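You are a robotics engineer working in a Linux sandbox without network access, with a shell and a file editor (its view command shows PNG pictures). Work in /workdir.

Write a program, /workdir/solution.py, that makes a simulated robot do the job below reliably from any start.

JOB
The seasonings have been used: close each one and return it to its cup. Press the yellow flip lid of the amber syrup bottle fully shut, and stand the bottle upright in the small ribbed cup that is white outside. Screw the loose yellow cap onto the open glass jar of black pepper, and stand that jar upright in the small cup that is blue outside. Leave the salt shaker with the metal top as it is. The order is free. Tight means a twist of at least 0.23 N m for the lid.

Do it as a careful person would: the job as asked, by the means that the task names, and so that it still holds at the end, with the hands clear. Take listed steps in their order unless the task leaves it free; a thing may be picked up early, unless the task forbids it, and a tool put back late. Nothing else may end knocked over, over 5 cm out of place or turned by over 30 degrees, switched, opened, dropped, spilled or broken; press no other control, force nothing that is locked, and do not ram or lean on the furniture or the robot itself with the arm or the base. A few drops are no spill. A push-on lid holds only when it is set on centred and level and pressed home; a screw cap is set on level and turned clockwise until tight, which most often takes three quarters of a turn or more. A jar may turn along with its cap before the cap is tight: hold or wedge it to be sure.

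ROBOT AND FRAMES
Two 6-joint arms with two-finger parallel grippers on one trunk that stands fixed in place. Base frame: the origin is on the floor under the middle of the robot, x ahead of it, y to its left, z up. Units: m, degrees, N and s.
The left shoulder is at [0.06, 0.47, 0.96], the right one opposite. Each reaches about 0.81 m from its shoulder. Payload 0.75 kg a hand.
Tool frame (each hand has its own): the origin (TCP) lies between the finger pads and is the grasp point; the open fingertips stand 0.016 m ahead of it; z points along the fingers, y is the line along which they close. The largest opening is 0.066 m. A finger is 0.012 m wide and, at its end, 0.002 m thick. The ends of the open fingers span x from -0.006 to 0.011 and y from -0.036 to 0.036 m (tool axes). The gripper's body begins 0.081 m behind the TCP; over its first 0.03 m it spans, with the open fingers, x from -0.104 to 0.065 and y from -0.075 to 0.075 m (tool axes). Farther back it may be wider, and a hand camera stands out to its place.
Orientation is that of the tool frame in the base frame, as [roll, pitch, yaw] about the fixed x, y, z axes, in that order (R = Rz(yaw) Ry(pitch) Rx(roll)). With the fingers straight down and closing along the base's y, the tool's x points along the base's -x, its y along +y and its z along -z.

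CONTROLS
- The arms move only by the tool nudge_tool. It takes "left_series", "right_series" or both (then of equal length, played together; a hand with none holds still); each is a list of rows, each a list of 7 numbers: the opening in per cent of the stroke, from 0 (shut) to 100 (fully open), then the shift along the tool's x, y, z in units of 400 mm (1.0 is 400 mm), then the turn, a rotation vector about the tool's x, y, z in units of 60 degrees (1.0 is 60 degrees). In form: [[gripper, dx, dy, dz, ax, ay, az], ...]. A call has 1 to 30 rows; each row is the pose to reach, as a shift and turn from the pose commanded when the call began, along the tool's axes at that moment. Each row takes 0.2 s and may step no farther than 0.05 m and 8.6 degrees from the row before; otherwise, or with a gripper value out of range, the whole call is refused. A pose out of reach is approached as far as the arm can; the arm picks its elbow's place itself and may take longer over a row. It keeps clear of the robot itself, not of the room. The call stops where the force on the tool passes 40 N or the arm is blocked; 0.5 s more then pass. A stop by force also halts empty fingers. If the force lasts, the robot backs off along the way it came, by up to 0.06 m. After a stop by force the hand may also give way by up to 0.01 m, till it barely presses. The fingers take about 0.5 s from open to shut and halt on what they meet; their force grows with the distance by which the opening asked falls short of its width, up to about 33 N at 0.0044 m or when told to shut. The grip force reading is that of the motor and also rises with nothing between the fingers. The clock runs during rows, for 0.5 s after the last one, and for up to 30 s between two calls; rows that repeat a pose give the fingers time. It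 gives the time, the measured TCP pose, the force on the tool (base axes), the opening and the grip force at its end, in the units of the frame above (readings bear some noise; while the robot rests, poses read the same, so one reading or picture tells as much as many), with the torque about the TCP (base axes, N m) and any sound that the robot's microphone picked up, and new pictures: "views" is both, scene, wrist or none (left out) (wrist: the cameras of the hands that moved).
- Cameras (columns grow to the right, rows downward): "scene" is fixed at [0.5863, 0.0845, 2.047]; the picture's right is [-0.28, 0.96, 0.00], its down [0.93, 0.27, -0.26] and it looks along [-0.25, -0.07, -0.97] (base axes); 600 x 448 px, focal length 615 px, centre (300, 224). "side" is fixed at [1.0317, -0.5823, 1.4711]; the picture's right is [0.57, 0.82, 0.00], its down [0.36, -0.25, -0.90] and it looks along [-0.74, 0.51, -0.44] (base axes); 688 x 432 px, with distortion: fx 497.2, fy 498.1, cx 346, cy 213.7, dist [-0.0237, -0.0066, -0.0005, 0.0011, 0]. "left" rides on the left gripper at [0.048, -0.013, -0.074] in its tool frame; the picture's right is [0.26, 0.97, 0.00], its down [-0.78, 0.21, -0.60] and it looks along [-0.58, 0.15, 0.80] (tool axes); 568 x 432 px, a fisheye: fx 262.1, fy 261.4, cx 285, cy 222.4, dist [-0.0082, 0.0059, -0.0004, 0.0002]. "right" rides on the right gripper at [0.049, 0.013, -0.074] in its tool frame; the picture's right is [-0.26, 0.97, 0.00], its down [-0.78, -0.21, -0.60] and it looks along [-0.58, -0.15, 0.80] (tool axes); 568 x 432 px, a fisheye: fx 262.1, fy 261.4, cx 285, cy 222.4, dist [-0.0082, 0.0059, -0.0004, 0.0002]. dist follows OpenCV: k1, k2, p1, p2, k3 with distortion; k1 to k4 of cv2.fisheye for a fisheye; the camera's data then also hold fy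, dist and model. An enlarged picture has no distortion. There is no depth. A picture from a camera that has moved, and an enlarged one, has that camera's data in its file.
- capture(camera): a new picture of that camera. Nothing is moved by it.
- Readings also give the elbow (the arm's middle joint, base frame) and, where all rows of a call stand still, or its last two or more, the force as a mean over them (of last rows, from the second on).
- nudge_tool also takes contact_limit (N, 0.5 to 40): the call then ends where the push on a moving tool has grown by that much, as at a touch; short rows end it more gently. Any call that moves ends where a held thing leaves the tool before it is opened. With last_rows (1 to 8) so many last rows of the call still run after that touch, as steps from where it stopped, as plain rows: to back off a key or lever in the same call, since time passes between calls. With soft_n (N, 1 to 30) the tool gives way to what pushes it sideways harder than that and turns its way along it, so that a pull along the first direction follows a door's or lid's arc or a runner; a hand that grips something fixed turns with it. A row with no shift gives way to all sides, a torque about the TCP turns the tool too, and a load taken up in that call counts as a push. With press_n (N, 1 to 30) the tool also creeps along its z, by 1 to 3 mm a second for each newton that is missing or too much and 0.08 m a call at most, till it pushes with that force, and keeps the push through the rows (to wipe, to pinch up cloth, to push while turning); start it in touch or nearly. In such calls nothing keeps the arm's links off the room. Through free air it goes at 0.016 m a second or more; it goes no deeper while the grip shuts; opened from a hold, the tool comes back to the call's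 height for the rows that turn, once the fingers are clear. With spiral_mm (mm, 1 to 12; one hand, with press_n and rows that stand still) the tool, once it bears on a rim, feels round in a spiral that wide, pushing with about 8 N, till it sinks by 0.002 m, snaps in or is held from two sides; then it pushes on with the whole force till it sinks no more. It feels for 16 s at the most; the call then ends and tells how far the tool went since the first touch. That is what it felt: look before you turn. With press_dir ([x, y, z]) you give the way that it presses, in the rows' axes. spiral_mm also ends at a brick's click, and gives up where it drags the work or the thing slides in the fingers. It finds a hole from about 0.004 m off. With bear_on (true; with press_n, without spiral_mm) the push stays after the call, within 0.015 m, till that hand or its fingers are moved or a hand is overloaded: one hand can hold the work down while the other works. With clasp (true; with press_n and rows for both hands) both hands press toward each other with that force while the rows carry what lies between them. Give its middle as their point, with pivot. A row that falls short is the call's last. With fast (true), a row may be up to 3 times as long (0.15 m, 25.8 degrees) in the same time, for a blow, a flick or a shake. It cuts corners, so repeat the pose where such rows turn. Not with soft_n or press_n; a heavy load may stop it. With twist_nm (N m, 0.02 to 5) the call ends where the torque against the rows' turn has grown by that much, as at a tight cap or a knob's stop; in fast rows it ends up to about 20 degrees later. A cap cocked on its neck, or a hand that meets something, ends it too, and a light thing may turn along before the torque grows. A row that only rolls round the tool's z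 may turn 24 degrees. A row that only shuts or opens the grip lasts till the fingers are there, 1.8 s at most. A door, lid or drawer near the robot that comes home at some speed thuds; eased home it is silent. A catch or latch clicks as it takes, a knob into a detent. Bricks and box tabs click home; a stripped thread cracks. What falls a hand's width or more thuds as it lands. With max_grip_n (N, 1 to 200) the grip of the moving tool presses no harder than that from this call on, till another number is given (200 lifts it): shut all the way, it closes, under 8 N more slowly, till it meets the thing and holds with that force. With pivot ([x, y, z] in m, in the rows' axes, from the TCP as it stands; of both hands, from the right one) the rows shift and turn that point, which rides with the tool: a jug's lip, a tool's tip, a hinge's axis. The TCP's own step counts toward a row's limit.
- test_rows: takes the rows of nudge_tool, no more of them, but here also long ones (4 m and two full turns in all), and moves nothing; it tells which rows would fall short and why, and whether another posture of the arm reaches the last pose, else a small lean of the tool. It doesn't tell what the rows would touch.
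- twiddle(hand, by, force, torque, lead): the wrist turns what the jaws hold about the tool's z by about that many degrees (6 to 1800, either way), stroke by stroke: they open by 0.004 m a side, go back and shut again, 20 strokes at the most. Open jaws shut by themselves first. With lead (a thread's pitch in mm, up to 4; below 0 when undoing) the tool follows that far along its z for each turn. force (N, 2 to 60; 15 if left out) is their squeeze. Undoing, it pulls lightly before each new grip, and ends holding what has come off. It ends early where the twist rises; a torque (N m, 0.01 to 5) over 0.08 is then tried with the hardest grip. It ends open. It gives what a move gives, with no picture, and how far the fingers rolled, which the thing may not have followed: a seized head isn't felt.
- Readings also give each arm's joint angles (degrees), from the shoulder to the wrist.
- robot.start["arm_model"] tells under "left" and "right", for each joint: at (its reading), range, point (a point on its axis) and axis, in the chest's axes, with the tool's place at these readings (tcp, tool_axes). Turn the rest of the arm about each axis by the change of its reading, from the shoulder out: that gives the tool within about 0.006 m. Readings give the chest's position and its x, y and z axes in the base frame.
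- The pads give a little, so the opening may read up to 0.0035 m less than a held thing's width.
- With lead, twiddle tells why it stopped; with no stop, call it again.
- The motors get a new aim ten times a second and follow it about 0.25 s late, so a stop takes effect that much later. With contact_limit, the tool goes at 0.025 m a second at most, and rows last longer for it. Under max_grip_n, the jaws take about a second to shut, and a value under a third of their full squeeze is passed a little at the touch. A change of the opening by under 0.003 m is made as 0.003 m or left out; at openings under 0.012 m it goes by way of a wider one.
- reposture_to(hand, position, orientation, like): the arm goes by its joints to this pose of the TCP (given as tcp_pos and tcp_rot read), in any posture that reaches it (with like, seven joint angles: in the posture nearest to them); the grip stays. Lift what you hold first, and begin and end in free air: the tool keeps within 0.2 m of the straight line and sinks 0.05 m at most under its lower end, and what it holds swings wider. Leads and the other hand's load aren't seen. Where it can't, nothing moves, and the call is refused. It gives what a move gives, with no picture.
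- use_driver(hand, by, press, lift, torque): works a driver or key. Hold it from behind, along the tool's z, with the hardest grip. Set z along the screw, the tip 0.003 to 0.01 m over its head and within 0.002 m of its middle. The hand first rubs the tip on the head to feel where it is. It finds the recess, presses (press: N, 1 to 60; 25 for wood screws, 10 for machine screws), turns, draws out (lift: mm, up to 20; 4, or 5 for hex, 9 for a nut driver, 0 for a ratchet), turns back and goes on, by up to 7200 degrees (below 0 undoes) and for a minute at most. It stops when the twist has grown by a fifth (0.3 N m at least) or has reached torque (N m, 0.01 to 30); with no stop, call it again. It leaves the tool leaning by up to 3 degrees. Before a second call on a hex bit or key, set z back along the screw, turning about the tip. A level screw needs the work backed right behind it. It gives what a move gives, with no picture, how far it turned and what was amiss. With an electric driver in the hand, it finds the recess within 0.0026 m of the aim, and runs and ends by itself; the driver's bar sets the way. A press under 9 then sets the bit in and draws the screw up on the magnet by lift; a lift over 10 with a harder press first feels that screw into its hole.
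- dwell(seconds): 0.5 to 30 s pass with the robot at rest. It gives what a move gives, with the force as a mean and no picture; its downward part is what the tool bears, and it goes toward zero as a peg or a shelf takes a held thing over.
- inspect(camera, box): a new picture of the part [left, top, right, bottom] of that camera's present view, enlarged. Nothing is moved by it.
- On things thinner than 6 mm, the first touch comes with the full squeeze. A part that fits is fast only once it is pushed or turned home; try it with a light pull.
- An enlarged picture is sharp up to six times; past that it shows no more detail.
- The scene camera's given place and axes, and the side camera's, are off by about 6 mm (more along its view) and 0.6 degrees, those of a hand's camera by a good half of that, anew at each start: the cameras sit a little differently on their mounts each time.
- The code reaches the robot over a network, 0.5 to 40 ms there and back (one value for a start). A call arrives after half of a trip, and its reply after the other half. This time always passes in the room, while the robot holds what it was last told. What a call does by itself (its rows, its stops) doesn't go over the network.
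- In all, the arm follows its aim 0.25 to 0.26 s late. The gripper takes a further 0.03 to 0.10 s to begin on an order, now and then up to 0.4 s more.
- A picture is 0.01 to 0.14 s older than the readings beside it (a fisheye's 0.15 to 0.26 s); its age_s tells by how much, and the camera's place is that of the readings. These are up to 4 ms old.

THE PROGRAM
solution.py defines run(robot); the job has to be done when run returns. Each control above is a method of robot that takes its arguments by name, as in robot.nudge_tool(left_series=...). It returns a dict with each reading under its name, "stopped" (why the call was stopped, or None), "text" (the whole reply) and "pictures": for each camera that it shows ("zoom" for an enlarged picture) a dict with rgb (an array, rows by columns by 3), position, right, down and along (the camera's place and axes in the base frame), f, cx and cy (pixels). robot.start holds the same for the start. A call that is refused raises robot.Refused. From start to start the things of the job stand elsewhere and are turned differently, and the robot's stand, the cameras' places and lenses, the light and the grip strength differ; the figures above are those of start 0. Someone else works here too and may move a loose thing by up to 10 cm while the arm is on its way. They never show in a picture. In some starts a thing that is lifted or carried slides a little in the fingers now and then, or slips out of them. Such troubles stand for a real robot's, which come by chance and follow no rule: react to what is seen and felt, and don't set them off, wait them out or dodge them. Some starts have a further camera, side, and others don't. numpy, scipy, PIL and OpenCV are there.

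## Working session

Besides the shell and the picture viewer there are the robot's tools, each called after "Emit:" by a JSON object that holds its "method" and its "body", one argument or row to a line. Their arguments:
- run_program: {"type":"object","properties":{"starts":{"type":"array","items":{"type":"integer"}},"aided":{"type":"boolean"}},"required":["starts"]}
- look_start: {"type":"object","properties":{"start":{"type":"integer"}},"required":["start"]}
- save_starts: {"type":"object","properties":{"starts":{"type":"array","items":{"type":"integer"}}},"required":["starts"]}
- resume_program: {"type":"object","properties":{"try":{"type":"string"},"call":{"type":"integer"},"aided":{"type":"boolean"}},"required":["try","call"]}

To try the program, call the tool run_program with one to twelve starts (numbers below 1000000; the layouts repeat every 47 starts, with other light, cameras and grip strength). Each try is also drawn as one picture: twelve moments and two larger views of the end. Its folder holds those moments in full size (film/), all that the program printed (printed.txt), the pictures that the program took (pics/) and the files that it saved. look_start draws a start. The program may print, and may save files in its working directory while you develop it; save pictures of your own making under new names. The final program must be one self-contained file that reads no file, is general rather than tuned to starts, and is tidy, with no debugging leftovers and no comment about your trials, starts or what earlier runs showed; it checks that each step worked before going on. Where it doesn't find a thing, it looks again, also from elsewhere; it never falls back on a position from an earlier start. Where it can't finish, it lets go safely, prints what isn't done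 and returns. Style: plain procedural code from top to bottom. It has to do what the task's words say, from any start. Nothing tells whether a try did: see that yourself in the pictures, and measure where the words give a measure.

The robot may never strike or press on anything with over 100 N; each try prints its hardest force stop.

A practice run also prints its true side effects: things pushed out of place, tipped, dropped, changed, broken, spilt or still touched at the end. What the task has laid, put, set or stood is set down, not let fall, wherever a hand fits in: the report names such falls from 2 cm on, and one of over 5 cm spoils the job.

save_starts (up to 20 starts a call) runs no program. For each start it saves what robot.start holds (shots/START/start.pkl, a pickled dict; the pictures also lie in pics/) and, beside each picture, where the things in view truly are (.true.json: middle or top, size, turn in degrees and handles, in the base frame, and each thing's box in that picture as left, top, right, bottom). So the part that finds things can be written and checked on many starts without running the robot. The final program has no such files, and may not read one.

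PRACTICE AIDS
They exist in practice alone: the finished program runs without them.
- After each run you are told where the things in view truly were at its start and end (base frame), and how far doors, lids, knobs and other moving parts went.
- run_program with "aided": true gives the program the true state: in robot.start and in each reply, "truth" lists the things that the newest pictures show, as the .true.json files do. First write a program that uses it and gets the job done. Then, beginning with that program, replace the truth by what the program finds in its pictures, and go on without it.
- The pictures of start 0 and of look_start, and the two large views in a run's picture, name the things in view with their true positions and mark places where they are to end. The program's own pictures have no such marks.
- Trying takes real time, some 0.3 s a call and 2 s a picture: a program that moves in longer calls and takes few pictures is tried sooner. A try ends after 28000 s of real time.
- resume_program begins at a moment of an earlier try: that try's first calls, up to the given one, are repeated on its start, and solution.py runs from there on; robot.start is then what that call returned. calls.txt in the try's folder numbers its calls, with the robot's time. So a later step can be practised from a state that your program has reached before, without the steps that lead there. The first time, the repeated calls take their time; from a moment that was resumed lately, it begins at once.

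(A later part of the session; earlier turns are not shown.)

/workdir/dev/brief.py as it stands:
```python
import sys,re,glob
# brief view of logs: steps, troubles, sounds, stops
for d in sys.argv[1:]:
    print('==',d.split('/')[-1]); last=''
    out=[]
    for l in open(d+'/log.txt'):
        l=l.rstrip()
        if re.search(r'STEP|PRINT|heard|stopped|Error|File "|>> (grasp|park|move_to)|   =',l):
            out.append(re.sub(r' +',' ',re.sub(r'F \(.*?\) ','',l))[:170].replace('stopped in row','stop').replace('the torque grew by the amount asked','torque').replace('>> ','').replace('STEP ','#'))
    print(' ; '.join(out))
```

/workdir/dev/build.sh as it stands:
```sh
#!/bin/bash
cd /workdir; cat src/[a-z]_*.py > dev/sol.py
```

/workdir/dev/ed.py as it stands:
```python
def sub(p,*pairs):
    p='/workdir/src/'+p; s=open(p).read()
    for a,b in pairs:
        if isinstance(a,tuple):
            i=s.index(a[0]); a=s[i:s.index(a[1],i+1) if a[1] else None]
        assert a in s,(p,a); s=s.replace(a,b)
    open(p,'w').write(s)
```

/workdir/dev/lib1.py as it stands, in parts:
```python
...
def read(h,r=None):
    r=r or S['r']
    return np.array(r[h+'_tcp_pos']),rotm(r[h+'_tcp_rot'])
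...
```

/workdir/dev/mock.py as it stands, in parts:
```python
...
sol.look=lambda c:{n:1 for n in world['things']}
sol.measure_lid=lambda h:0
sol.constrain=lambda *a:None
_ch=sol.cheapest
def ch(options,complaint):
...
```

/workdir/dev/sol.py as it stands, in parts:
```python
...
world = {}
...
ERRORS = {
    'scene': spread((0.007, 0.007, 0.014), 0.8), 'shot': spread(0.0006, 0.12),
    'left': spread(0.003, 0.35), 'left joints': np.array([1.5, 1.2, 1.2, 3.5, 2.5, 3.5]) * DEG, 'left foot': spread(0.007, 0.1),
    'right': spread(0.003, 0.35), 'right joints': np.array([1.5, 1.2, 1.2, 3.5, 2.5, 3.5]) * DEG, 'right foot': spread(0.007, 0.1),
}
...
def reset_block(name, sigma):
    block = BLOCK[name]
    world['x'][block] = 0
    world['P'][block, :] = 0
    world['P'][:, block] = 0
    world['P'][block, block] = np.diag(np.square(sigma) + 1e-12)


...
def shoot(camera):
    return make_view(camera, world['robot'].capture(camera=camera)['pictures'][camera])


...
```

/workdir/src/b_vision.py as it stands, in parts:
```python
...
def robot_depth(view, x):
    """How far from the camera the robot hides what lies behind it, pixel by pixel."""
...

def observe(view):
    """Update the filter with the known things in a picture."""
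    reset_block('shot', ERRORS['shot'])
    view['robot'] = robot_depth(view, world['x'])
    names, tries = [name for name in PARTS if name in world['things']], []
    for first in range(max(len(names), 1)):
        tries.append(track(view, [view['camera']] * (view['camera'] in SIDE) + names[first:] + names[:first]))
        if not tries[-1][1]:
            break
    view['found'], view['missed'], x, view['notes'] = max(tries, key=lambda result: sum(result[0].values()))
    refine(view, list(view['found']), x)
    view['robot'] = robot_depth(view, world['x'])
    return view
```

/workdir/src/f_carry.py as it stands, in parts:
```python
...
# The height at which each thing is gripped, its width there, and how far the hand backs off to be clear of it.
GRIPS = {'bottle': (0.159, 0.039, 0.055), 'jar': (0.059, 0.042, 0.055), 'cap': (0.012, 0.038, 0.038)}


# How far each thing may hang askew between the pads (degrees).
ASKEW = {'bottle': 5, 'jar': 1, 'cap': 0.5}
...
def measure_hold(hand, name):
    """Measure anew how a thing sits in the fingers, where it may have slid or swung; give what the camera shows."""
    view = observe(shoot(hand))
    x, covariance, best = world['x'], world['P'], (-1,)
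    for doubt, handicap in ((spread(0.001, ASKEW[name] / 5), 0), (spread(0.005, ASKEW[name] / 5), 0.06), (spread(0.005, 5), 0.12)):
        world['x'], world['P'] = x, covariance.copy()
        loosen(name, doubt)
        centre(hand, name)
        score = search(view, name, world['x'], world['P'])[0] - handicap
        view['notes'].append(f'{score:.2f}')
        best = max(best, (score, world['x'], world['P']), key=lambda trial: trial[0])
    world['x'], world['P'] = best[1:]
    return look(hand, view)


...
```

```bash
cd /workdir && python - <<'E'
import sys; sys.path.insert(0,'dev')
from ed import sub
sub('b_vision.py',
('''def observe(view):
    """Update the filter with the known things in a picture."""
    reset_block('shot', ERRORS['shot'])
    view['robot'] = robot_depth(view, world['x'])
''','''def take_up(view):
    """Make ready to match things in this picture."""
    reset_block('shot', ERRORS['shot'])
    view['robot'] = robot_depth(view, world['x'])
    return view


def observe(view):
    """Update the filter with the known things in a picture."""
    take_up(view)
'''))
sub('f_carry.py',
('''    view = observe(shoot(hand))
    x, covariance''','''    view = take_up(shoot(hand))
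    x, covariance'''),
('''        view['notes'].append(f'{score:.2f}')
''',''),
('''0.038, 0.038)}


# How far''','''0.038, 0.038)}
# How far'''))
s=open('src/e_lid.py').read().rstrip('\n')+'\n'; open('src/e_lid.py','w').write(s)
s=open('dev/mock.py').read()
s=s.replace("sol.measure_lid=lambda h:0","sol.measure_lid=lambda h:0\nsol.measure_hold=lambda h,n:{n:1 for n in world['things']}\nsol.tighten=lambda h:True")
open('dev/mock.py','w').write(s)
E
bash dev/build.sh; timeout 250 python dev/mock.py 0 15 31 41
```

```text
0 1.4 [bottle r40] 0.2 0.0 [jar l30] 0.0 0.0 2.3 [cap l0] 0.3 0.0 hold r@0.38,0.14 1.7 0.4 [jar l30] 1.3 1.3 4s
15 1.4 [bottle r30] 0.0 0.0 [jar r20] 0.2 0.0 6.1 [cap r40] 3.3 0.1 hold l@0.38,-0.08 1.6 1.2 [jar l40] 1.3 1.2 2s
31 4.6 [bottle r50] 0.8 0.0 [jar l30] 0.0 0.0 2.5 [cap l0] 0.5 0.0 hold r@0.35,0.14 1.6 0.4 [jar l30] 1.3 1.3 5s
41 3.5 [bottle r90] 2.0 0.2 [jar l30] 0.0 0.0 2.0 [cap l0] 0.0 0.0 hold r@0.35,0.14 1.6 0.4 [jar l30] 1.3 1.3 5s
```

Emit:
{"method": "run_program", "body": {
  "starts": [0,31,41,15],
  "aided": true
}}

```text
start 0: the program ran to its end; ended at 313 s after 186 calls; force stops 0; side effects: none; picture: runs/023_start0/film.png
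truly, at the start (base frame, m): cane syrup bottle flip lid middle [0.46, -0.044, 1.102], turned to 80.0 degrees (shut 0.0, open 150.0); cane syrup bottle middle [0.477, -0.052, 0.998], turned 65.0 degrees; fat dish top [0.543, -0.241, 0.923], turned -4.0 degrees; spice jar middle [0.496, 0.088, 0.965], turned -179.0 degrees; ramekin top [0.46, 0.344, 0.923], turned -90.0 degrees; ramekin middle [0.46, 0.344, 0.938], turned -90.0 degrees; salt shaker middle [0.5, -0.356, 0.959], turned -90.0 degrees; lid middle [0.5, 0.234, 0.924], turned -90.0 degrees; drippings dish middle [0.543, -0.241, 0.938], turned -4.0 degrees
truly, at the end (base frame, m): cane syrup bottle flip lid middle [0.545, -0.241, 1.094], turned to -0.0 degrees (shut 0.0, open 150.0); cane syrup bottle middle [0.544, -0.241, 1.006], turned 45.0 degrees; fat dish top [0.543, -0.241, 0.923], turned -4.0 degrees; spice jar middle [0.465, 0.342, 0.973], turned -155.0 degrees; ramekin top [0.46, 0.344, 0.923], turned -90.0 degrees; lid middle [0.465, 0.342, 1.018], turned 34.0 degrees; ramekin middle [0.46, 0.344, 0.938], turned -90.0 degrees; salt shaker middle [0.5, -0.356, 0.959], turned -90.0 degrees; drippings dish middle [0.543, -0.241, 0.938], turned -4.0 degrees
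truly, parts that move: cane syrup bottle flip lid turns from 0 (shut) to 150 (open) degrees: 80 at the start, -0 to 80 on the way, -0 at the end

start 31: the program ran to its end; ended at 352 s after 189 calls; force stops 0; side effects: none; picture: runs/023_start31/film.png
truly, at the start (base frame, m): cane syrup bottle flip lid middle [0.54, 0.002, 1.102], turned to 80.0 degrees (shut 0.0, open 150.0); cane syrup bottle middle [0.521, 0.003, 0.998], turned -92.0 degrees; fat dish top [0.415, -0.102, 0.923], turned 111.0 degrees; spice jar middle [0.31, 0.277, 0.965], turned -163.0 degrees; ramekin top [0.41, 0.496, 0.923], turned -90.0 degrees; lid middle [0.45, 0.386, 0.924], turned -90.0 degrees; salt shaker middle [0.45, -0.204, 0.959], turned -90.0 degrees; ramekin middle [0.41, 0.496, 0.938], turned -90.0 degrees; drippings dish middle [0.415, -0.102, 0.938], turned 111.0 degrees
truly, at the end (base frame, m): cane syrup bottle flip lid middle [0.415, -0.102, 1.094], turned to -0.0 degrees (shut 0.0, open 150.0); cane syrup bottle middle [0.415, -0.102, 1.006], turned -92.0 degrees; fat dish top [0.415, -0.102, 0.923], turned 111.0 degrees; spice jar middle [0.41, 0.496, 0.973], turned -120.0 degrees; ramekin top [0.41, 0.496, 0.923], turned -90.0 degrees; lid middle [0.41, 0.496, 1.018], turned 53.0 degrees; ramekin middle [0.41, 0.496, 0.938], turned -90.0 degrees; salt shaker middle [0.45, -0.204, 0.959], turned -90.0 degrees; drippings dish middle [0.415, -0.102, 0.938], turned 111.0 degrees
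truly, parts that move: cane syrup bottle flip lid turns from 0 (shut) to 150 (open) degrees: 80 at the start, -0 to 80 on the way, -0 at the end

start 41: the program ran to its end; ended at 541 s after 295 calls; force stops 4, the hardest at 40 N; side effects: none; picture: runs/023_start41/film.png
truly, at the start (base frame, m): cane syrup bottle flip lid middle [0.572, 0.076, 1.102], turned to 80.0 degrees (shut 0.0, open 150.0); cane syrup bottle middle [0.554, 0.071, 0.998], turned -73.0 degrees; fat dish top [0.338, -0.216, 0.923], turned -1.0 degrees; spice jar middle [0.469, 0.125, 0.965], turned -123.0 degrees; ramekin top [0.36, 0.336, 0.923], turned 72.0 degrees; ramekin middle [0.36, 0.336, 0.938], turned 72.0 degrees; salt shaker middle [0.45, -0.296, 0.959], turned -90.0 degrees; lid middle [0.45, 0.294, 0.924], turned -90.0 degrees; drippings dish middle [0.338, -0.216, 0.938], turned -1.0 degrees
truly, at the end (base frame, m): cane syrup bottle flip lid middle [0.531, 0.038, 1.086], turned to -0.0 degrees (shut 0.0, open 150.0); cane syrup bottle middle [0.531, 0.038, 0.998], turned -73.0 degrees; fat dish top [0.338, -0.216, 0.923], turned -1.0 degrees; spice jar middle [0.364, 0.335, 0.973], turned -99.0 degrees; ramekin top [0.36, 0.336, 0.923], turned 72.0 degrees; lid middle [0.364, 0.335, 1.018], turned -10.0 degrees; ramekin middle [0.36, 0.336, 0.938], turned 72.0 degrees; salt shaker middle [0.45, -0.296, 0.959], turned -90.0 degrees; drippings dish middle [0.338, -0.216, 0.938], turned -1.0 degrees
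truly, parts that move: cane syrup bottle flip lid turns from 0 (shut) to 150 (open) degrees: 80 at the start, -0 to 80 on the way, -0 at the end
Starting afresh: the right arm was stopped: stopped in row 4 (right hand): the force on the tool passed its limit at 40 N (the readings are from after the stop); the commanded pose is now the measured one
Starting afresh: the right arm was stopped: stopped in row 3 (right hand): the force on the tool passed its limit at 40 N (the readings are from after the stop); the commanded pose is now the measured one
Starting afresh: the right arm was stopped: stopped in row 3 (right hand): the force on the tool passed its limit at 40 N (the readings are from after the stop); the commanded pose is now the measured one
Starting afresh: the right arm was stopped: stopped in row 4 (right hand): the force on the tool passed its limit at 40 N (the readings are from after the stop); the commanded pose is now the measured one
Not done: the bottle is not in the white cup

start 15: the program ran to its end; ended at 481 s after 253 calls; force stops 0; side effects: spice tipped; picture: runs/023_start15/film.png
truly, at the start (base frame, m): cane syrup bottle flip lid middle [0.517, -0.245, 1.102], turned to 80.0 degrees (shut 0.0, open 150.0); cane syrup bottle middle [0.507, -0.229, 0.998], turned -150.0 degrees; fat dish top [0.381, -0.247, 0.923], turned -102.0 degrees; spice jar middle [0.5, -0.119, 0.965], turned 19.0 degrees; ramekin top [0.434, 0.164, 0.923], turned -99.0 degrees; salt shaker middle [0.5, -0.534, 0.959], turned -90.0 degrees; drippings dish middle [0.381, -0.247, 0.938], turned -102.0 degrees; ramekin middle [0.434, 0.164, 0.938], turned -99.0 degrees
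truly, at the end (base frame, m): cane syrup bottle flip lid middle [0.38, -0.244, 1.094], turned to -0.0 degrees (shut 0.0, open 150.0); cane syrup bottle middle [0.381, -0.244, 1.006], turned -145.0 degrees; fat dish top [0.381, -0.247, 0.923], turned -102.0 degrees; spice jar middle [0.428, -0.003, 0.937], turned -89.0 degrees; ramekin top [0.434, 0.164, 0.923], turned -99.0 degrees; salt shaker middle [0.5, -0.534, 0.959], turned -90.0 degrees; drippings dish middle [0.381, -0.247, 0.938], turned -102.0 degrees; ramekin middle [0.434, 0.164, 0.938], turned -99.0 degrees
truly, parts that move: cane syrup bottle flip lid turns from 0 (shut) to 150 (open) degrees: 80 at the start, -0 to 80 on the way, -0 at the end
Starting afresh: the left arm was stopped: stopped in row 8 (left hand): the held thing left the tool; the commanded pose is now the measured one
Starting afresh: the left arm does not reach
Starting afresh: the left arm does not reach
Starting afresh: the left arm does not reach
Not done: the jar is not in the blue cup
```

```bash
cd /workdir && python dev/brief.py runs/023_start41 runs/023_start15
```

```text
== 023_start41
[21] #lid ; [29] nudge l 25 (534.2 81.5 1108.3) Mz -0.14 j6 -44 w0.0 heard: click ; [33] = -1.3505875766919313 ; [33] #bottle ; [34] grasp right bottle 33 90 ; [46] nudge r 24 (544.2 66.3 1081.1) Mz -0.17 j6 -64 w36.7 stops so far: 1, the hardest at 40 N | stop 4 (right hand): the force on the tool passed its limit at  ; [46] PRINT Starting afresh: the right arm was stopped: stop 4 (right hand): the force on the tool passed its limit at 40 N (the readings are from after the stop ; [47] park right bottle ; [69] #bottle ; [69] grasp right bottle 33 90 ; [83] nudge r 24 (536.0 58.9 1081.2) Mz -0.1 j6 -60 w37.0 stops so far: 2, the hardest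 at 40 N | stop 3 (right hand): the force on the tool passed its limit at 4 ; [83] PRINT Starting afresh: the right arm was stopped: stop 3 (right hand): the force on the tool passed its limit at 40 N (the readings are from after the stop ; [84] park right bottle ; [106] #bottle ; [106] grasp right bottle 48 60 ; [116] nudge r 24 (534.7 53.1 1081.9) Mz -0.02 j6 0 w37.0 stops so far: 3, the hardest at 40 N | stop 3 (right hand): the force on the tool passed its limit at 4 ; [116] PRINT Starting afresh: the right arm was stopped: stop 3 (right hand): the force on the tool passed its limit at 40 N (the readings are from after the sto ; [117] park right bottle ; [138] #bottle ; [138] grasp right bottle 48 60 ; [148] nudge r 24 (528.3 42.5 1084.4) Mz 0.03 j6 0 w37.0 stops so far: 4, the hardest at 40 N | stop 4 (right hand): the force on the tool passed its limit at 40 ; [148] PRINT Starting afresh: the right arm was stopped: stop 4 (right hand): the force on the tool passed its limit at 40 N (the readings are from after the sto ; [149] park right bottle ; [170] #cap on ; [170] move_to jar ; [170] grasp left jar -41 30 ; [192] grasp left cap -24 0 ; [203] grasp right jar 64 80 ; [230] #cap ; [251] nudge l 20 press_n=3 twist_nm=0.2 (345.2 120.2 1022.3) Mz -0.3 j6 77 w38.1 stops so far: 4, the hardest at 40 N | stop 6 (left hand): the torque grew by t ; [267] #jar ; [267] grasp left jar -51 30 ; [295] PRINT Not done: the bottle is not in the white cup
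== 023_start15
[21] #lid ; [28] nudge r 19 (504.6 -226.2 1110.3) Mz 0.02 j6 1 w0.0 heard: click ; [32] = 1.9648408059778235 ; [32] #bottle ; [33] grasp right bottle 28 30 ; [57] #cap on ; [57] move_to jar ; [57] grasp right jar 23 30 ; [79] grasp left cap -28 20 ; [94] grasp right jar 59 80 ; [116] nudge l 6 press_n=4 spiral_mm=3 (381.1 62.2 1022.9) Mz -0.05 j6 2 w38.0 the left tool went since the first touch: [-0.0001, 0.0015, -0.0117] | stop 6 (lef ; [121] #cap ; [143] nudge l 20 press_n=3 twist_nm=0.2 (384.9 59.2 1020.4) Mz -0.2 j6 86 w38.0 stop 4 (left hand): torque; ; [161] #jar ; [161] grasp left jar -52 30 ; [172] nudge l 14 (364.6 131.9 1051.4) Mz 0.06 j6 6 w0.0 stop 8 (left hand): the held thing left the tool; ; [172] PRINT Starting afresh: the left arm was stopped: stop 8 (left hand): the held thing left the tool; the commanded pose is now the measured one ; [198] PRINT Starting afresh: the left arm does not reach ; [224] PRINT Starting afresh: the left arm does not reach ; [250] PRINT Starting afresh: the left arm does not reach ; [253] PRINT Not done: the jar is not in the blue cup
```

View /workdir/runs/023_start41/film.png

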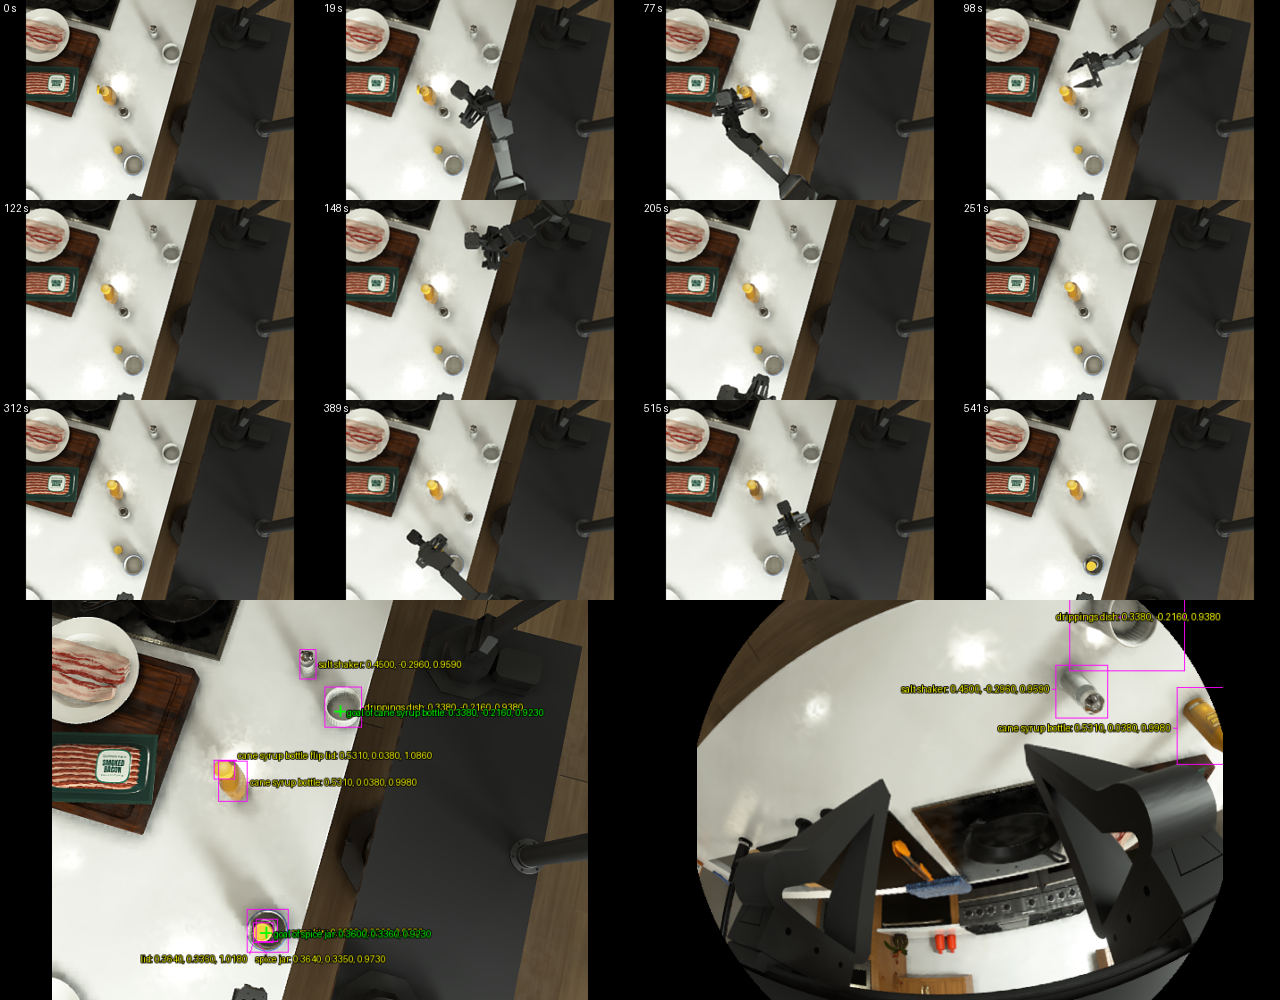

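```bash
cd /workdir && cat dev/q6.py; python dev/q6.py 023_start41 34 47; echo; python dev/q6.py 023_start41 106 117
```

```text
import sys,re
d,a,b=sys.argv[1],int(sys.argv[2]),int(sys.argv[3])
for l in open(f'/workdir/runs/{d}/log.txt'):
    m=re.match(r'\[(\d+)\]',l)
    if m and a<=int(m[1])<=b and 'CHECKPOINT' not in l:
        l=re.sub(r'\| err.*?(?= HELD|$)','',l.rstrip()) if len(sys.argv)<5 else l.rstrip()
        print(re.sub(' +',' ',re.sub(r'LOOK \d+','L',l.replace('nudge ','')))[:230])
[34] l 20 (342.4 472.5 1178.7) F (10 -1 6) Mz -0.07 j6 4 w65.6
[34] >> grasp right bottle 33 90
[34] >> reach_round right bottle 33 90
[35] r 24 (520.2 9.8 1098.7) F (-11 -13 1) Mz 0.27 j6 -39 w65.9
[36] r 4 (497.5 42.6 1074.1) F (-9 -16 1) Mz 0.39 j6 -44 w65.9
[37] L right right .75/1.0 bottle .78/.6 lid .89/.5 
[38] r 6 (521.4 58.5 1075.9) F (-14 -15 -0) Mz -0.31 j6 -48 w65.9
[39] L right right .75/1.0 bottle .82/.6 lid .95/.5 
[40] r 5 (544.0 72.0 1075.1) F (-16 -18 -0) Mz -0.32 j6 -55 w65.9
[41] r 3 (542.9 70.8 1079.4) F (-8 -11 3) Mz 0.34 j6 -58 w65.9
[42] L right right .71/1.0 bottle .83/.6 lid .75/.5 
[43] r 7 (543.2 71.7 1079.1) F (-8 -10 3) Mz 0.1 j6 -58 w36.7
[44] r 6 (545.0 74.0 1094.9) F (-8 -8 -8) Mz -0.41 j6 -67 w36.7
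[45] L right right .91/.5 bottle .86/.5 lid .83/.4 HELD bottle(1 0 -1) tilt 1/1
[45] >> hover right bottle 4
[46] r 24 (544.2 66.3 1081.1) F (-14 -19 -4) Mz -0.17 j6 -64 w36.7 stops so far: 1, the hardest at 40 N | stopped in row 4 (right hand): the force on the tool passed its limit at 40 N (the readings are from after the stop);
[46] PRINT Starting afresh: the right arm was stopped: stopped in row 4 (right hand): the force on the tool passed its limit at 40 N (the readings are from after the stop); the commanded pose is now the measured one
[46] >> free_hands
[47] l 3 (340.5 471.8 1178.3) F (-3 -1 -5) Mz 0.09 j6 4 w65.6 stops so far: 1, the hardest at 40 N
[47] >> park right bottle
[47] >> release right bottle 52

[106] r 6 (342.9 -470.7 1173.9) F (11 1 10) Mz -0.09 j6 0 w65.9 stops so far: 2, the hardest at 40 N
[106] L scene bottle .91/.6 lid .84/.7 blue .71/1.0 cap .97/1.0 jar .49/1.0 white .72/1.0 shaker .42/1.0 
[106] L left left .94/1.0 blue .87/.6 cap .96/1.0 jar .57/.7 
[106] L left left .82/1.0 bottle .91/.7 lid .57/.8 cap .96/1.0 jar .58/1.0 
[106] L left left .95/1.0 bottle .88/.8 lid .57/.9 blue .89/1.0 cap .95/1.0 jar .53/1.0 white .66/.9 shaker .18/.3 
[106] L right right .83/1.0 jar .54/1.0 white .64/.5 shaker .34/1.0 
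[106] L right right .85/1.0 bottle .86/.9 lid .58/.8 jar .24/.3 shaker .48/1.0 
[106] L right right .87/1.0 bottle .94/.6 blue .83/.8 cap .93/1.0 jar .61/.8 white .73/.8 shaker .49/1.0 
[106] STEP bottle
[106] >> grasp right bottle 48 60
[106] >> reach_round right bottle 48 60
[107] r 24 (500.8 18.5 1106.0) F (-12 -12 -3) Mz -0.01 j6 0 w65.9 stops so far: 2, the hardest at 40 N
[108] L right right .84/1.0 bottle .89/.6 lid .74/.9 blue .60/.3 cap .93/.8 jar .56/.5 
[109] r 6 (519.8 39.3 1092.8) F (-18 -18 -8) Mz 0.02 j6 0 w65.9 stops so far: 2, the hardest at 40 N
[110] L right right .84/1.0 bottle .86/.6 lid .75/.9 cap .93/.6 jar .27/.3 
[111] r 6 (534.3 55.7 1080.1) F (-19 -22 -9) Mz 0.01 j6 0 w65.9 stops so far: 2, the hardest at 40 N
[112] L right right .85/1.0 bottle .81/.8 lid .86/.6 jar .21/.3 
[113] r 7 (534.6 56.0 1080.0) F (-20 -21 -3) Mz 0.03 j6 0 w37.0 stops so far: 2, the hardest at 40 N
[114] r 6 (536.2 57.4 1101.1) F (-23 -26 -14) Mz -0.03 j6 0 w37.0 stops so far: 2, the hardest at 40 N
[115] L right right .73/.6 bottle .80/.6 lid .83/.4 cap .73/.3 HELD bottle(2 0 -0) tilt 1/1
[115] >> hover right bottle 4
[116] r 24 (534.7 53.1 1081.9) F (-21 -24 -14) Mz -0.02 j6 0 w37.0 stops so far: 3, the hardest at 40 N | stopped in row 3 (right hand): the force on the tool passed its limit at 40 N (the readings are from after the stop);
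[116] PRINT Starting afresh: the right arm was stopped: stopped in row 3 (right hand): the force on the tool passed its limit at 40 N (the readings are from after the stop); the commanded pose is now the measured one
[116] >> free_hands
[117] l 3 (341.4 472.8 1174.1) F (-2 1 -1) Mz -0.02 j6 4 w65.6 stops so far: 3, the hardest at 40 N
[117] >> park right bottle
[117] >> release right bottle 52
```

```bash
cd /workdir && python dev/q6.py 023_start15 161 175; python dev/q6.py 023_start15 196 200
```

```text
[161] r 7 (341.6 -475.3 1176.1) F (10 1 10) Mz -0.05 j6 0 w66.0
[161] STEP jar
[161] >> grasp left jar -52 30
[161] >> reach_round left jar -52 30
[162] l 24 (380.8 113.9 1045.7) F (-3 6 2) Mz -0.04 j6 2 w66.0
[163] l 3 (366.3 79.7 1028.7) F (-1 1 5) Mz 0.06 j6 3 w66.0
[164] L left left .96/1.0 blue .89/1.0 cap .98/.9 jar .60/.7 HELD cap(-1 -0 2) tilt 0/0
[165] l 6 (375.7 68.8 1004.2) F (-1 -1 6) Mz 0.05 j6 2 w66.0
[166] L left left .97/1.0 blue .87/.7 cap .98/1.0 jar .60/.7 HELD cap(-1 -0 1) tilt 1/0
[167] l 6 (383.5 58.7 980.0) F (-10 10 -1) Mz 0.04 j6 2 w66.0
[168] L left left .97/1.0 blue .81/.6 cap .92/1.0 jar .61/.7 HELD cap(-1 -0 1) tilt 0/0
[169] l 7 (383.7 57.9 979.8) F (-6 6 -0) Mz 0.0 j6 2 w41.0
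[170] l 6 (385.4 57.2 1002.1) F (2 -0 -10) Mz -0.06 j6 2 w41.0
[171] L left left .93/.5 blue .87/.6 cap .93/.8 jar .64/.5 HELD jar(-2 -1 -0) tilt 1/1 HELD cap(-2 -0 1) tilt 1/1
[171] >> hover left jar 4
[172] l 14 (364.6 131.9 1051.4) F (2 -1 4) Mz 0.06 j6 6 w0.0 stopped in row 8 (left hand): the held thing left the tool;
[172] PRINT Starting afresh: the left arm was stopped: stopped in row 8 (left hand): the held thing left the tool; the commanded pose is now the measured one
[172] >> free_hands
[173] l 3 (364.4 131.5 1051.5) F (5 -4 -2) Mz -0.04 j6 6 w66.0
[174] l 25 (346.7 471.3 1178.1) F (2 -1 -6) Mz 0.03 j6 1 w66.0
[175] r 3 (340.2 -475.8 1175.5) F (-5 0 -7) Mz -0.03 j6 0 w66.0
[175] >> survey
[197] l 13 (481.3 219.4 1188.4) F (-14 9 -13) Mz 0.0 j6 -2 w66.0
[198] PRINT Starting afresh: the left arm does not reach
[198] >> free_hands
[199] l 3 (480.9 219.2 1188.4) F (-4 4 -5) Mz -0.04 j6 -2 w66.0
[200] l 18 (348.2 469.8 1176.7) F (10 -2 8) Mz -0.08 j6 2 w66.0
```

View /workdir/runs/023_start15/film.png

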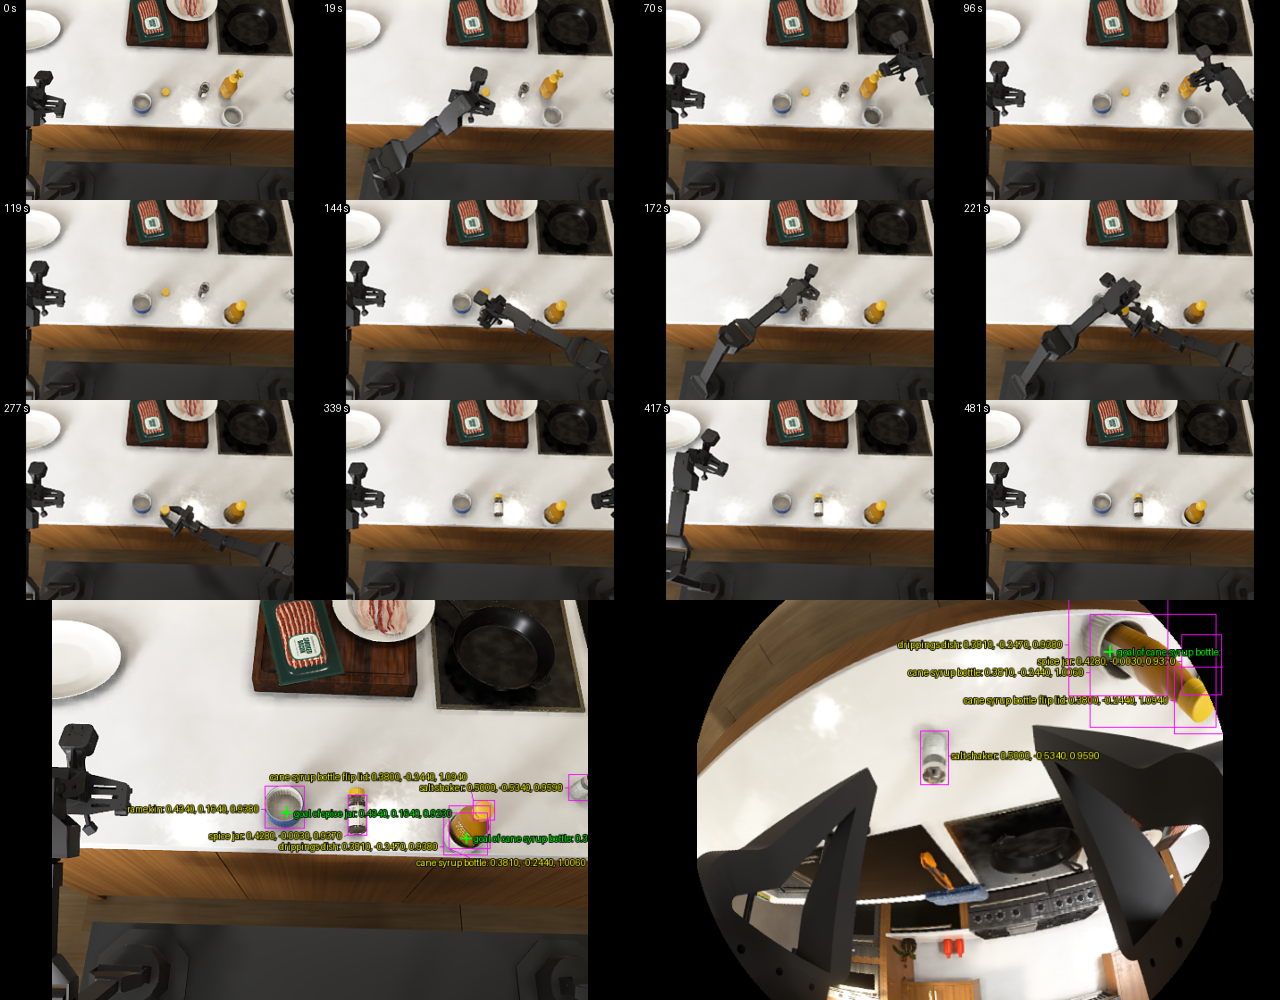

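```bash
cd /workdir && python - <<'E'
import pickle,numpy as np
np.set_printoptions(precision=3,suppress=True,linewidth=200)
L,T=pickle.load(open('runs/023_start15/log.pkl','rb'))
for i in (170,172,173): print(i,L[i][2]['text'][:900],'\n')
print(np.array(L[172][1]['left_series'])[:9,1:]*[400,400,400,60,60,60])
del L
L,T=pickle.load(open('runs/023_start41/log.pkl','rb'))
for i in (43,44,46,113,114,116): print(i,L[i][2]['right_joint angles'],L[i][2]['right_ft_force'])
print(np.array(L[46][1]['right_series'])[:6,1:]*[400,400,400,60,60,60])
print(np.array(L[116][1]['right_series'])[:6,1:]*[400,400,400,60,60,60])
E
ls runs/023_start15 | head -80 | tr '\n' ' '
```

```text
170 time: 308.0
left_tcp_pos: [0.383, 0.0563, 0.9994]
left_tcp_rot: [178.9, 28.8, 128.6]
left_ft_force: [1.9, -0.5, -10.5]
left_mean force: [1.71, -1.4, -10.07]
left_moment: [-0.25, -0.26, -0.06]
left_gripper_width: 0.041
left_finger_force: 33.2
left_joint angles: [52.6, 15.0, 0.0, 86.6, -2.2, 49.7, 2.4]
left_elbow: [0.142, 0.3629, 1.2338]
right_tcp_pos: [0.3362, -0.4725, 1.1728]
right_tcp_rot: [179.6, 14.1, 178.9]
right_ft_force: [5.0, 0.4, 3.0]
right_mean force: [5.14, 0.58, 3.43]
right_moment: [-0.06, 0.12, -0.06]
right_gripper_width: 0.066
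right_finger_force: 0.0
right_joint angles: [-0.8, -21.2, 0.0, 90.7, 0.4, 96.5, 0.2]
right_elbow: [0.0068, -0.469, 1.2609]
left joints allow a turn about the tool's z of: [170.0, -170.0]
chest position: [-0.0, 0.0001, 0.96]
chest axes: [[1.0, 0.0, 0.0], [0.0, 1.0, 0.0], [0.0, 0.0, 1.0]] 

172 time: 311.2
left_tcp_pos: [0.3628, 0.1318, 1.0496]
left_tcp_rot: [178.8, 30.4, 134.7]
left_ft_force: [2.4, -1.1, 3.5]
left_moment: [0.31, 0.34, 0.06]
left_gripper_width: 0.0
left_finger_force: 25.7
left_joint angles: [49.7, -0.6, 0.0, 98.1, -4.4, 52.5, 6.5]
left_elbow: [0.096, 0.4271, 1.2609]
right_tcp_pos: [0.3362, -0.4725, 1.1729]
right_tcp_rot: [179.5, 14.2, 178.9]
right_ft_force: [4.3, 0.6, 5.5]
right_moment: [-0.01, 0.32, 0.01]
right_gripper_width: 0.066
right_finger_force: 0.0
right_joint angles: [-0.9, -21.3, 0.0, 90.7, 0.4, 96.5, 0.2]
right_elbow: [0.0068, -0.469, 1.2609]
left joints allow a turn about the tool's z of: [180.0, -170.0]
chest position: [-0.0, 0.0001, 0.96]
chest axes: [[1.0, 0.0, 0.0], [0.0, 1.0, 0.0], [0.0, 0.0, 1.0]]
stopped in row 8 (left hand): the held thing left the tool; the commanded pose is now the measured one 

173 time: 312.4
left_tcp_pos: [0.3626, 0.1315, 1.0497]
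left_tcp_rot: [178.7, 30.4, 134.7]
left_ft_force: [4.8, -4.4, -1.7]
left_mean force: [4.72, -4.16, -1.16]
left_moment: [-0.05, 0.06, -0.04]
left_gripper_width: 0.066
left_finger_force: 0.1
left_joint angles: [49.8, -0.7, 0.0, 98.1, -4.5, 52.5, 6.6]
left_elbow: [0.096, 0.4271, 1.2609]
right_tcp_pos: [0.3362, -0.4726, 1.1729]
right_tcp_rot: [179.5, 14.2, 178.9]
right_ft_force: [3.7, 0.9, 4.7]
right_mean force: [3.6, -0.01, 5.21]
right_moment: [0.01, 0.35, 0.0]
right_gripper_width: 0.066
right_finger_force: 0.1
right_joint angles: [-0.9, -21.3, 0.0, 90.7, 0.4, 96.5, 0.2]
right_elbow: [0.0068, -0.469, 1.2609]
left joints allow a turn about the tool's z of: [180.0, -170.0]
chest position: [-0.0, 0.0001, 0.96]
chest axes: [[1.0, 0.0, 0.0], [0.0, 1.0, 0.0], [0.0, 0.0, 1.0]] 

[[  7.923   6.05   -8.251  -0.657   0.561  -0.769]
 [ 12.571  10.495 -18.015  -1.072   0.502  -1.472]
 [ 17.528  14.822 -27.597  -1.488   0.441  -2.178]
 [ 22.784  19.029 -36.988  -1.907   0.378  -2.886]
 [ 28.332  23.113 -46.178  -2.327   0.313  -3.597]
 [ 34.163  27.071 -55.158  -2.75    0.246  -4.311]
 [ 40.268  30.9   -63.92   -3.175   0.176  -5.028]
 [ 46.636  34.6   -72.455  -3.602   0.105  -5.747]
 [ 40.245  48.153 -61.207  -4.104   1.004  -6.837]]
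43 [54.1, 41.6, 0.0, 61.2, 62.4, -29.2, -58.1] [-8.5, -10.5, 3.3]
44 [54.0, 41.5, 0.0, 57.7, 70.7, -27.3, -67.2] [-7.8, -8.4, -8.4]
46 [53.6, 40.2, 0.0, 61.6, 68.8, -27.3, -64.8] [-14.0, -18.7, -3.5]
113 [47.4, 39.3, 0.0, 45.6, 1.7, 32.8, 0.4] [-20.0, -21.1, -2.9]
114 [47.4, 41.7, 0.0, 36.9, 1.6, 39.8, 0.5] [-22.7, -26.3, -14.4]
116 [47.3, 41.2, 0.0, 40.0, 1.5, 39.9, 0.8] [-20.7, -23.7, -13.5]
[[ -3.614  -5.995  -5.334  -0.125   0.058  -0.329]
 [-12.744 -10.559 -10.766  -0.338  -0.434  -0.281]
 [-21.547 -15.124 -16.536  -0.571  -0.906  -0.236]
 [-30.01  -19.684 -22.634  -0.823  -1.356  -0.193]
 [-38.121 -24.235 -29.054  -1.094  -1.783  -0.154]
 [-45.868 -28.77  -35.785  -1.382  -2.189  -0.118]]
[[ -8.112  -2.348 -14.529   0.255  -0.546   0.087]
 [-11.023  -3.678 -23.853   0.378  -0.592   0.151]
 [-13.556  -4.547 -33.314   0.376  -0.637   0.205]
 [-15.71   -5.829 -42.905   0.499  -0.683   0.269]
 [-17.481  -7.082 -52.608   0.623  -0.73    0.334]
 [-18.863  -8.135 -62.409   0.698  -0.775   0.375]]
calls.txt cp_bottle_32.pkl cp_cap_121.pkl cp_capon_57.pkl cp_jar_161.pkl cp_lid_21.pkl film film.png log.pkl log.txt o_005_scene.jpg o_007_left.jpg o_009_left.jpg o_011_left.jpg o_015_right.jpg o_017_right.jpg o_019_right.jpg o_023_right.jpg o_026_right.jpg o_032_right.jpg o_035_right.jpg o_037_right.jpg o_039_right.jpg o_042_right.jpg o_044_right.jpg o_045_scene.jpg o_049_right.jpg o_050_scene.jpg o_056_right.jpg o_060_right.jpg o_062_right.jpg o_064_right.jpg o_067_right.jpg o_069_right.jpg o_070_scene.jpg o_077_right.jpg o_082_left.jpg o_084_left.jpg o_089_left.jpg o_092_left.jpg o_094_left.jpg o_097_right.jpg o_099_right.jpg o_102_right.jpg o_105_left.jpg o_106_right.jpg o_108_left.jpg o_109_right.jpg o_111_left.jpg o_112_right.jpg o_117_left.jpg o_118_right.jpg o_121_right.jpg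 o_123_left.jpg o_125_left.jpg o_128_left.jpg o_133_left.jpg o_140_left.jpg o_146_left.jpg o_153_right.jpg o_158_right.jpg o_164_left.jpg o_166_left.jpg o_168_left.jpg o_171_left.jpg o_176_scene.jpg o_178_left.jpg o_180_left.jpg o_182_left.jpg o_186_right.jpg o_188_right.jpg o_190_right.jpg o_202_scene.jpg o_204_left.jpg o_206_left.jpg o_208_left.jpg o_212_right.jpg o_214_right.jpg o_216_right.jpg o_228_scene.jpg 
```

```bash
cd /workdir && sed -n 112,118p runs/023_start41/calls.txt | cut -c1-150; python - <<'E'
import pickle,numpy as np
L,T=pickle.load(open('runs/023_start41/log.pkl','rb'))
pickle.dump({i:L[i][1] for i in (46,116)},open('dev/rows41.pkl','wb'))
E
cat > dev/exp.py <<'E'
import harness,sol,pickle,numpy as np
def f(robot):
    robot=robot._r
    R=np.array(pickle.load(open('/workdir/dev/rows41.pkl','rb'))[116]['right_series'])[:8]
    R=np.r_[[R[0]*[1,0,0,0,0,0,0]],R]
    for slow in (3,):
        t=np.arange(1,8*slow+1)/slow
        rows=np.stack([np.interp(t,np.arange(9),R[:,k]) for k in range(7)],1)
        r=robot.nudge_tool(right_series=rows.tolist())
        print(slow,r['stopped'],r['right_ft_force'],r['right_joint angles'])
E
```

```text
112 234.2 s capture
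113 236.4 s nudge_tool
114 238.2 s nudge_tool
115 238.2 s capture
116 239.8 s nudge_tool
117 240.9 s nudge_tool
118 242.2 s nudge_tool
```

Emit:
{"method": "resume_program", "body": {
  "try": "023_start41",
  "call": 115,
  "aided": true
}}

```text
start 41: the program ran to its end; ended at 240 s after 1 calls; force stops 3, the hardest at 40 N; side effects: syrup is still touched; picture: runs/024_start41/film.png
truly, at the start (base frame, m): cane syrup bottle flip lid middle [0.572, 0.076, 1.102], turned to 80.0 degrees (shut 0.0, open 150.0); cane syrup bottle middle [0.554, 0.071, 0.998], turned -73.0 degrees; fat dish top [0.338, -0.216, 0.923], turned -1.0 degrees; spice jar middle [0.469, 0.125, 0.965], turned -123.0 degrees; ramekin top [0.36, 0.336, 0.923], turned 72.0 degrees; ramekin middle [0.36, 0.336, 0.938], turned 72.0 degrees; salt shaker middle [0.45, -0.296, 0.959], turned -90.0 degrees; lid middle [0.45, 0.294, 0.924], turned -90.0 degrees; drippings dish middle [0.338, -0.216, 0.938], turned -1.0 degrees
truly, at the end (base frame, m): cane syrup bottle flip lid middle [0.545, 0.055, 1.087], turned to -0.0 degrees (shut 0.0, open 150.0); cane syrup bottle middle [0.542, 0.052, 0.999], turned -73.0 degrees; fat dish top [0.338, -0.216, 0.923], turned -1.0 degrees; spice jar middle [0.469, 0.125, 0.965], turned -123.0 degrees; ramekin top [0.36, 0.336, 0.923], turned 72.0 degrees; ramekin middle [0.36, 0.336, 0.938], turned 72.0 degrees; lid middle [0.45, 0.294, 0.924], turned -90.0 degrees; sealed bacon pack middle [0.847, 0.092, 0.981]; drippings dish middle [0.338, -0.216, 0.938], turned -1.0 degrees; salt shaker middle [0.45, -0.296, 0.959], turned -90.0 degrees; walnut chopping board middle [0.928, 0.001, 0.943], turned -91.0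 degrees; bacon rasher middle [0.946, -0.073, 0.986]; bacon rasher middle [0.949, -0.08, 0.982]
truly, parts that move: cane syrup bottle flip lid turns from 0 (shut) to 150 (open) degrees: 80 at the start, -0 to 80 on the way, -0 at the end
3 stopped in row 5 (right hand): the force on the tool passed its limit at 40 N (the readings are from after the stop); the commanded pose is now the measured one [-1.6, -2.5, -0.7] [47.3, 41.6, 0.0, 39.3, 1.3, 40.1, 0.9]
```

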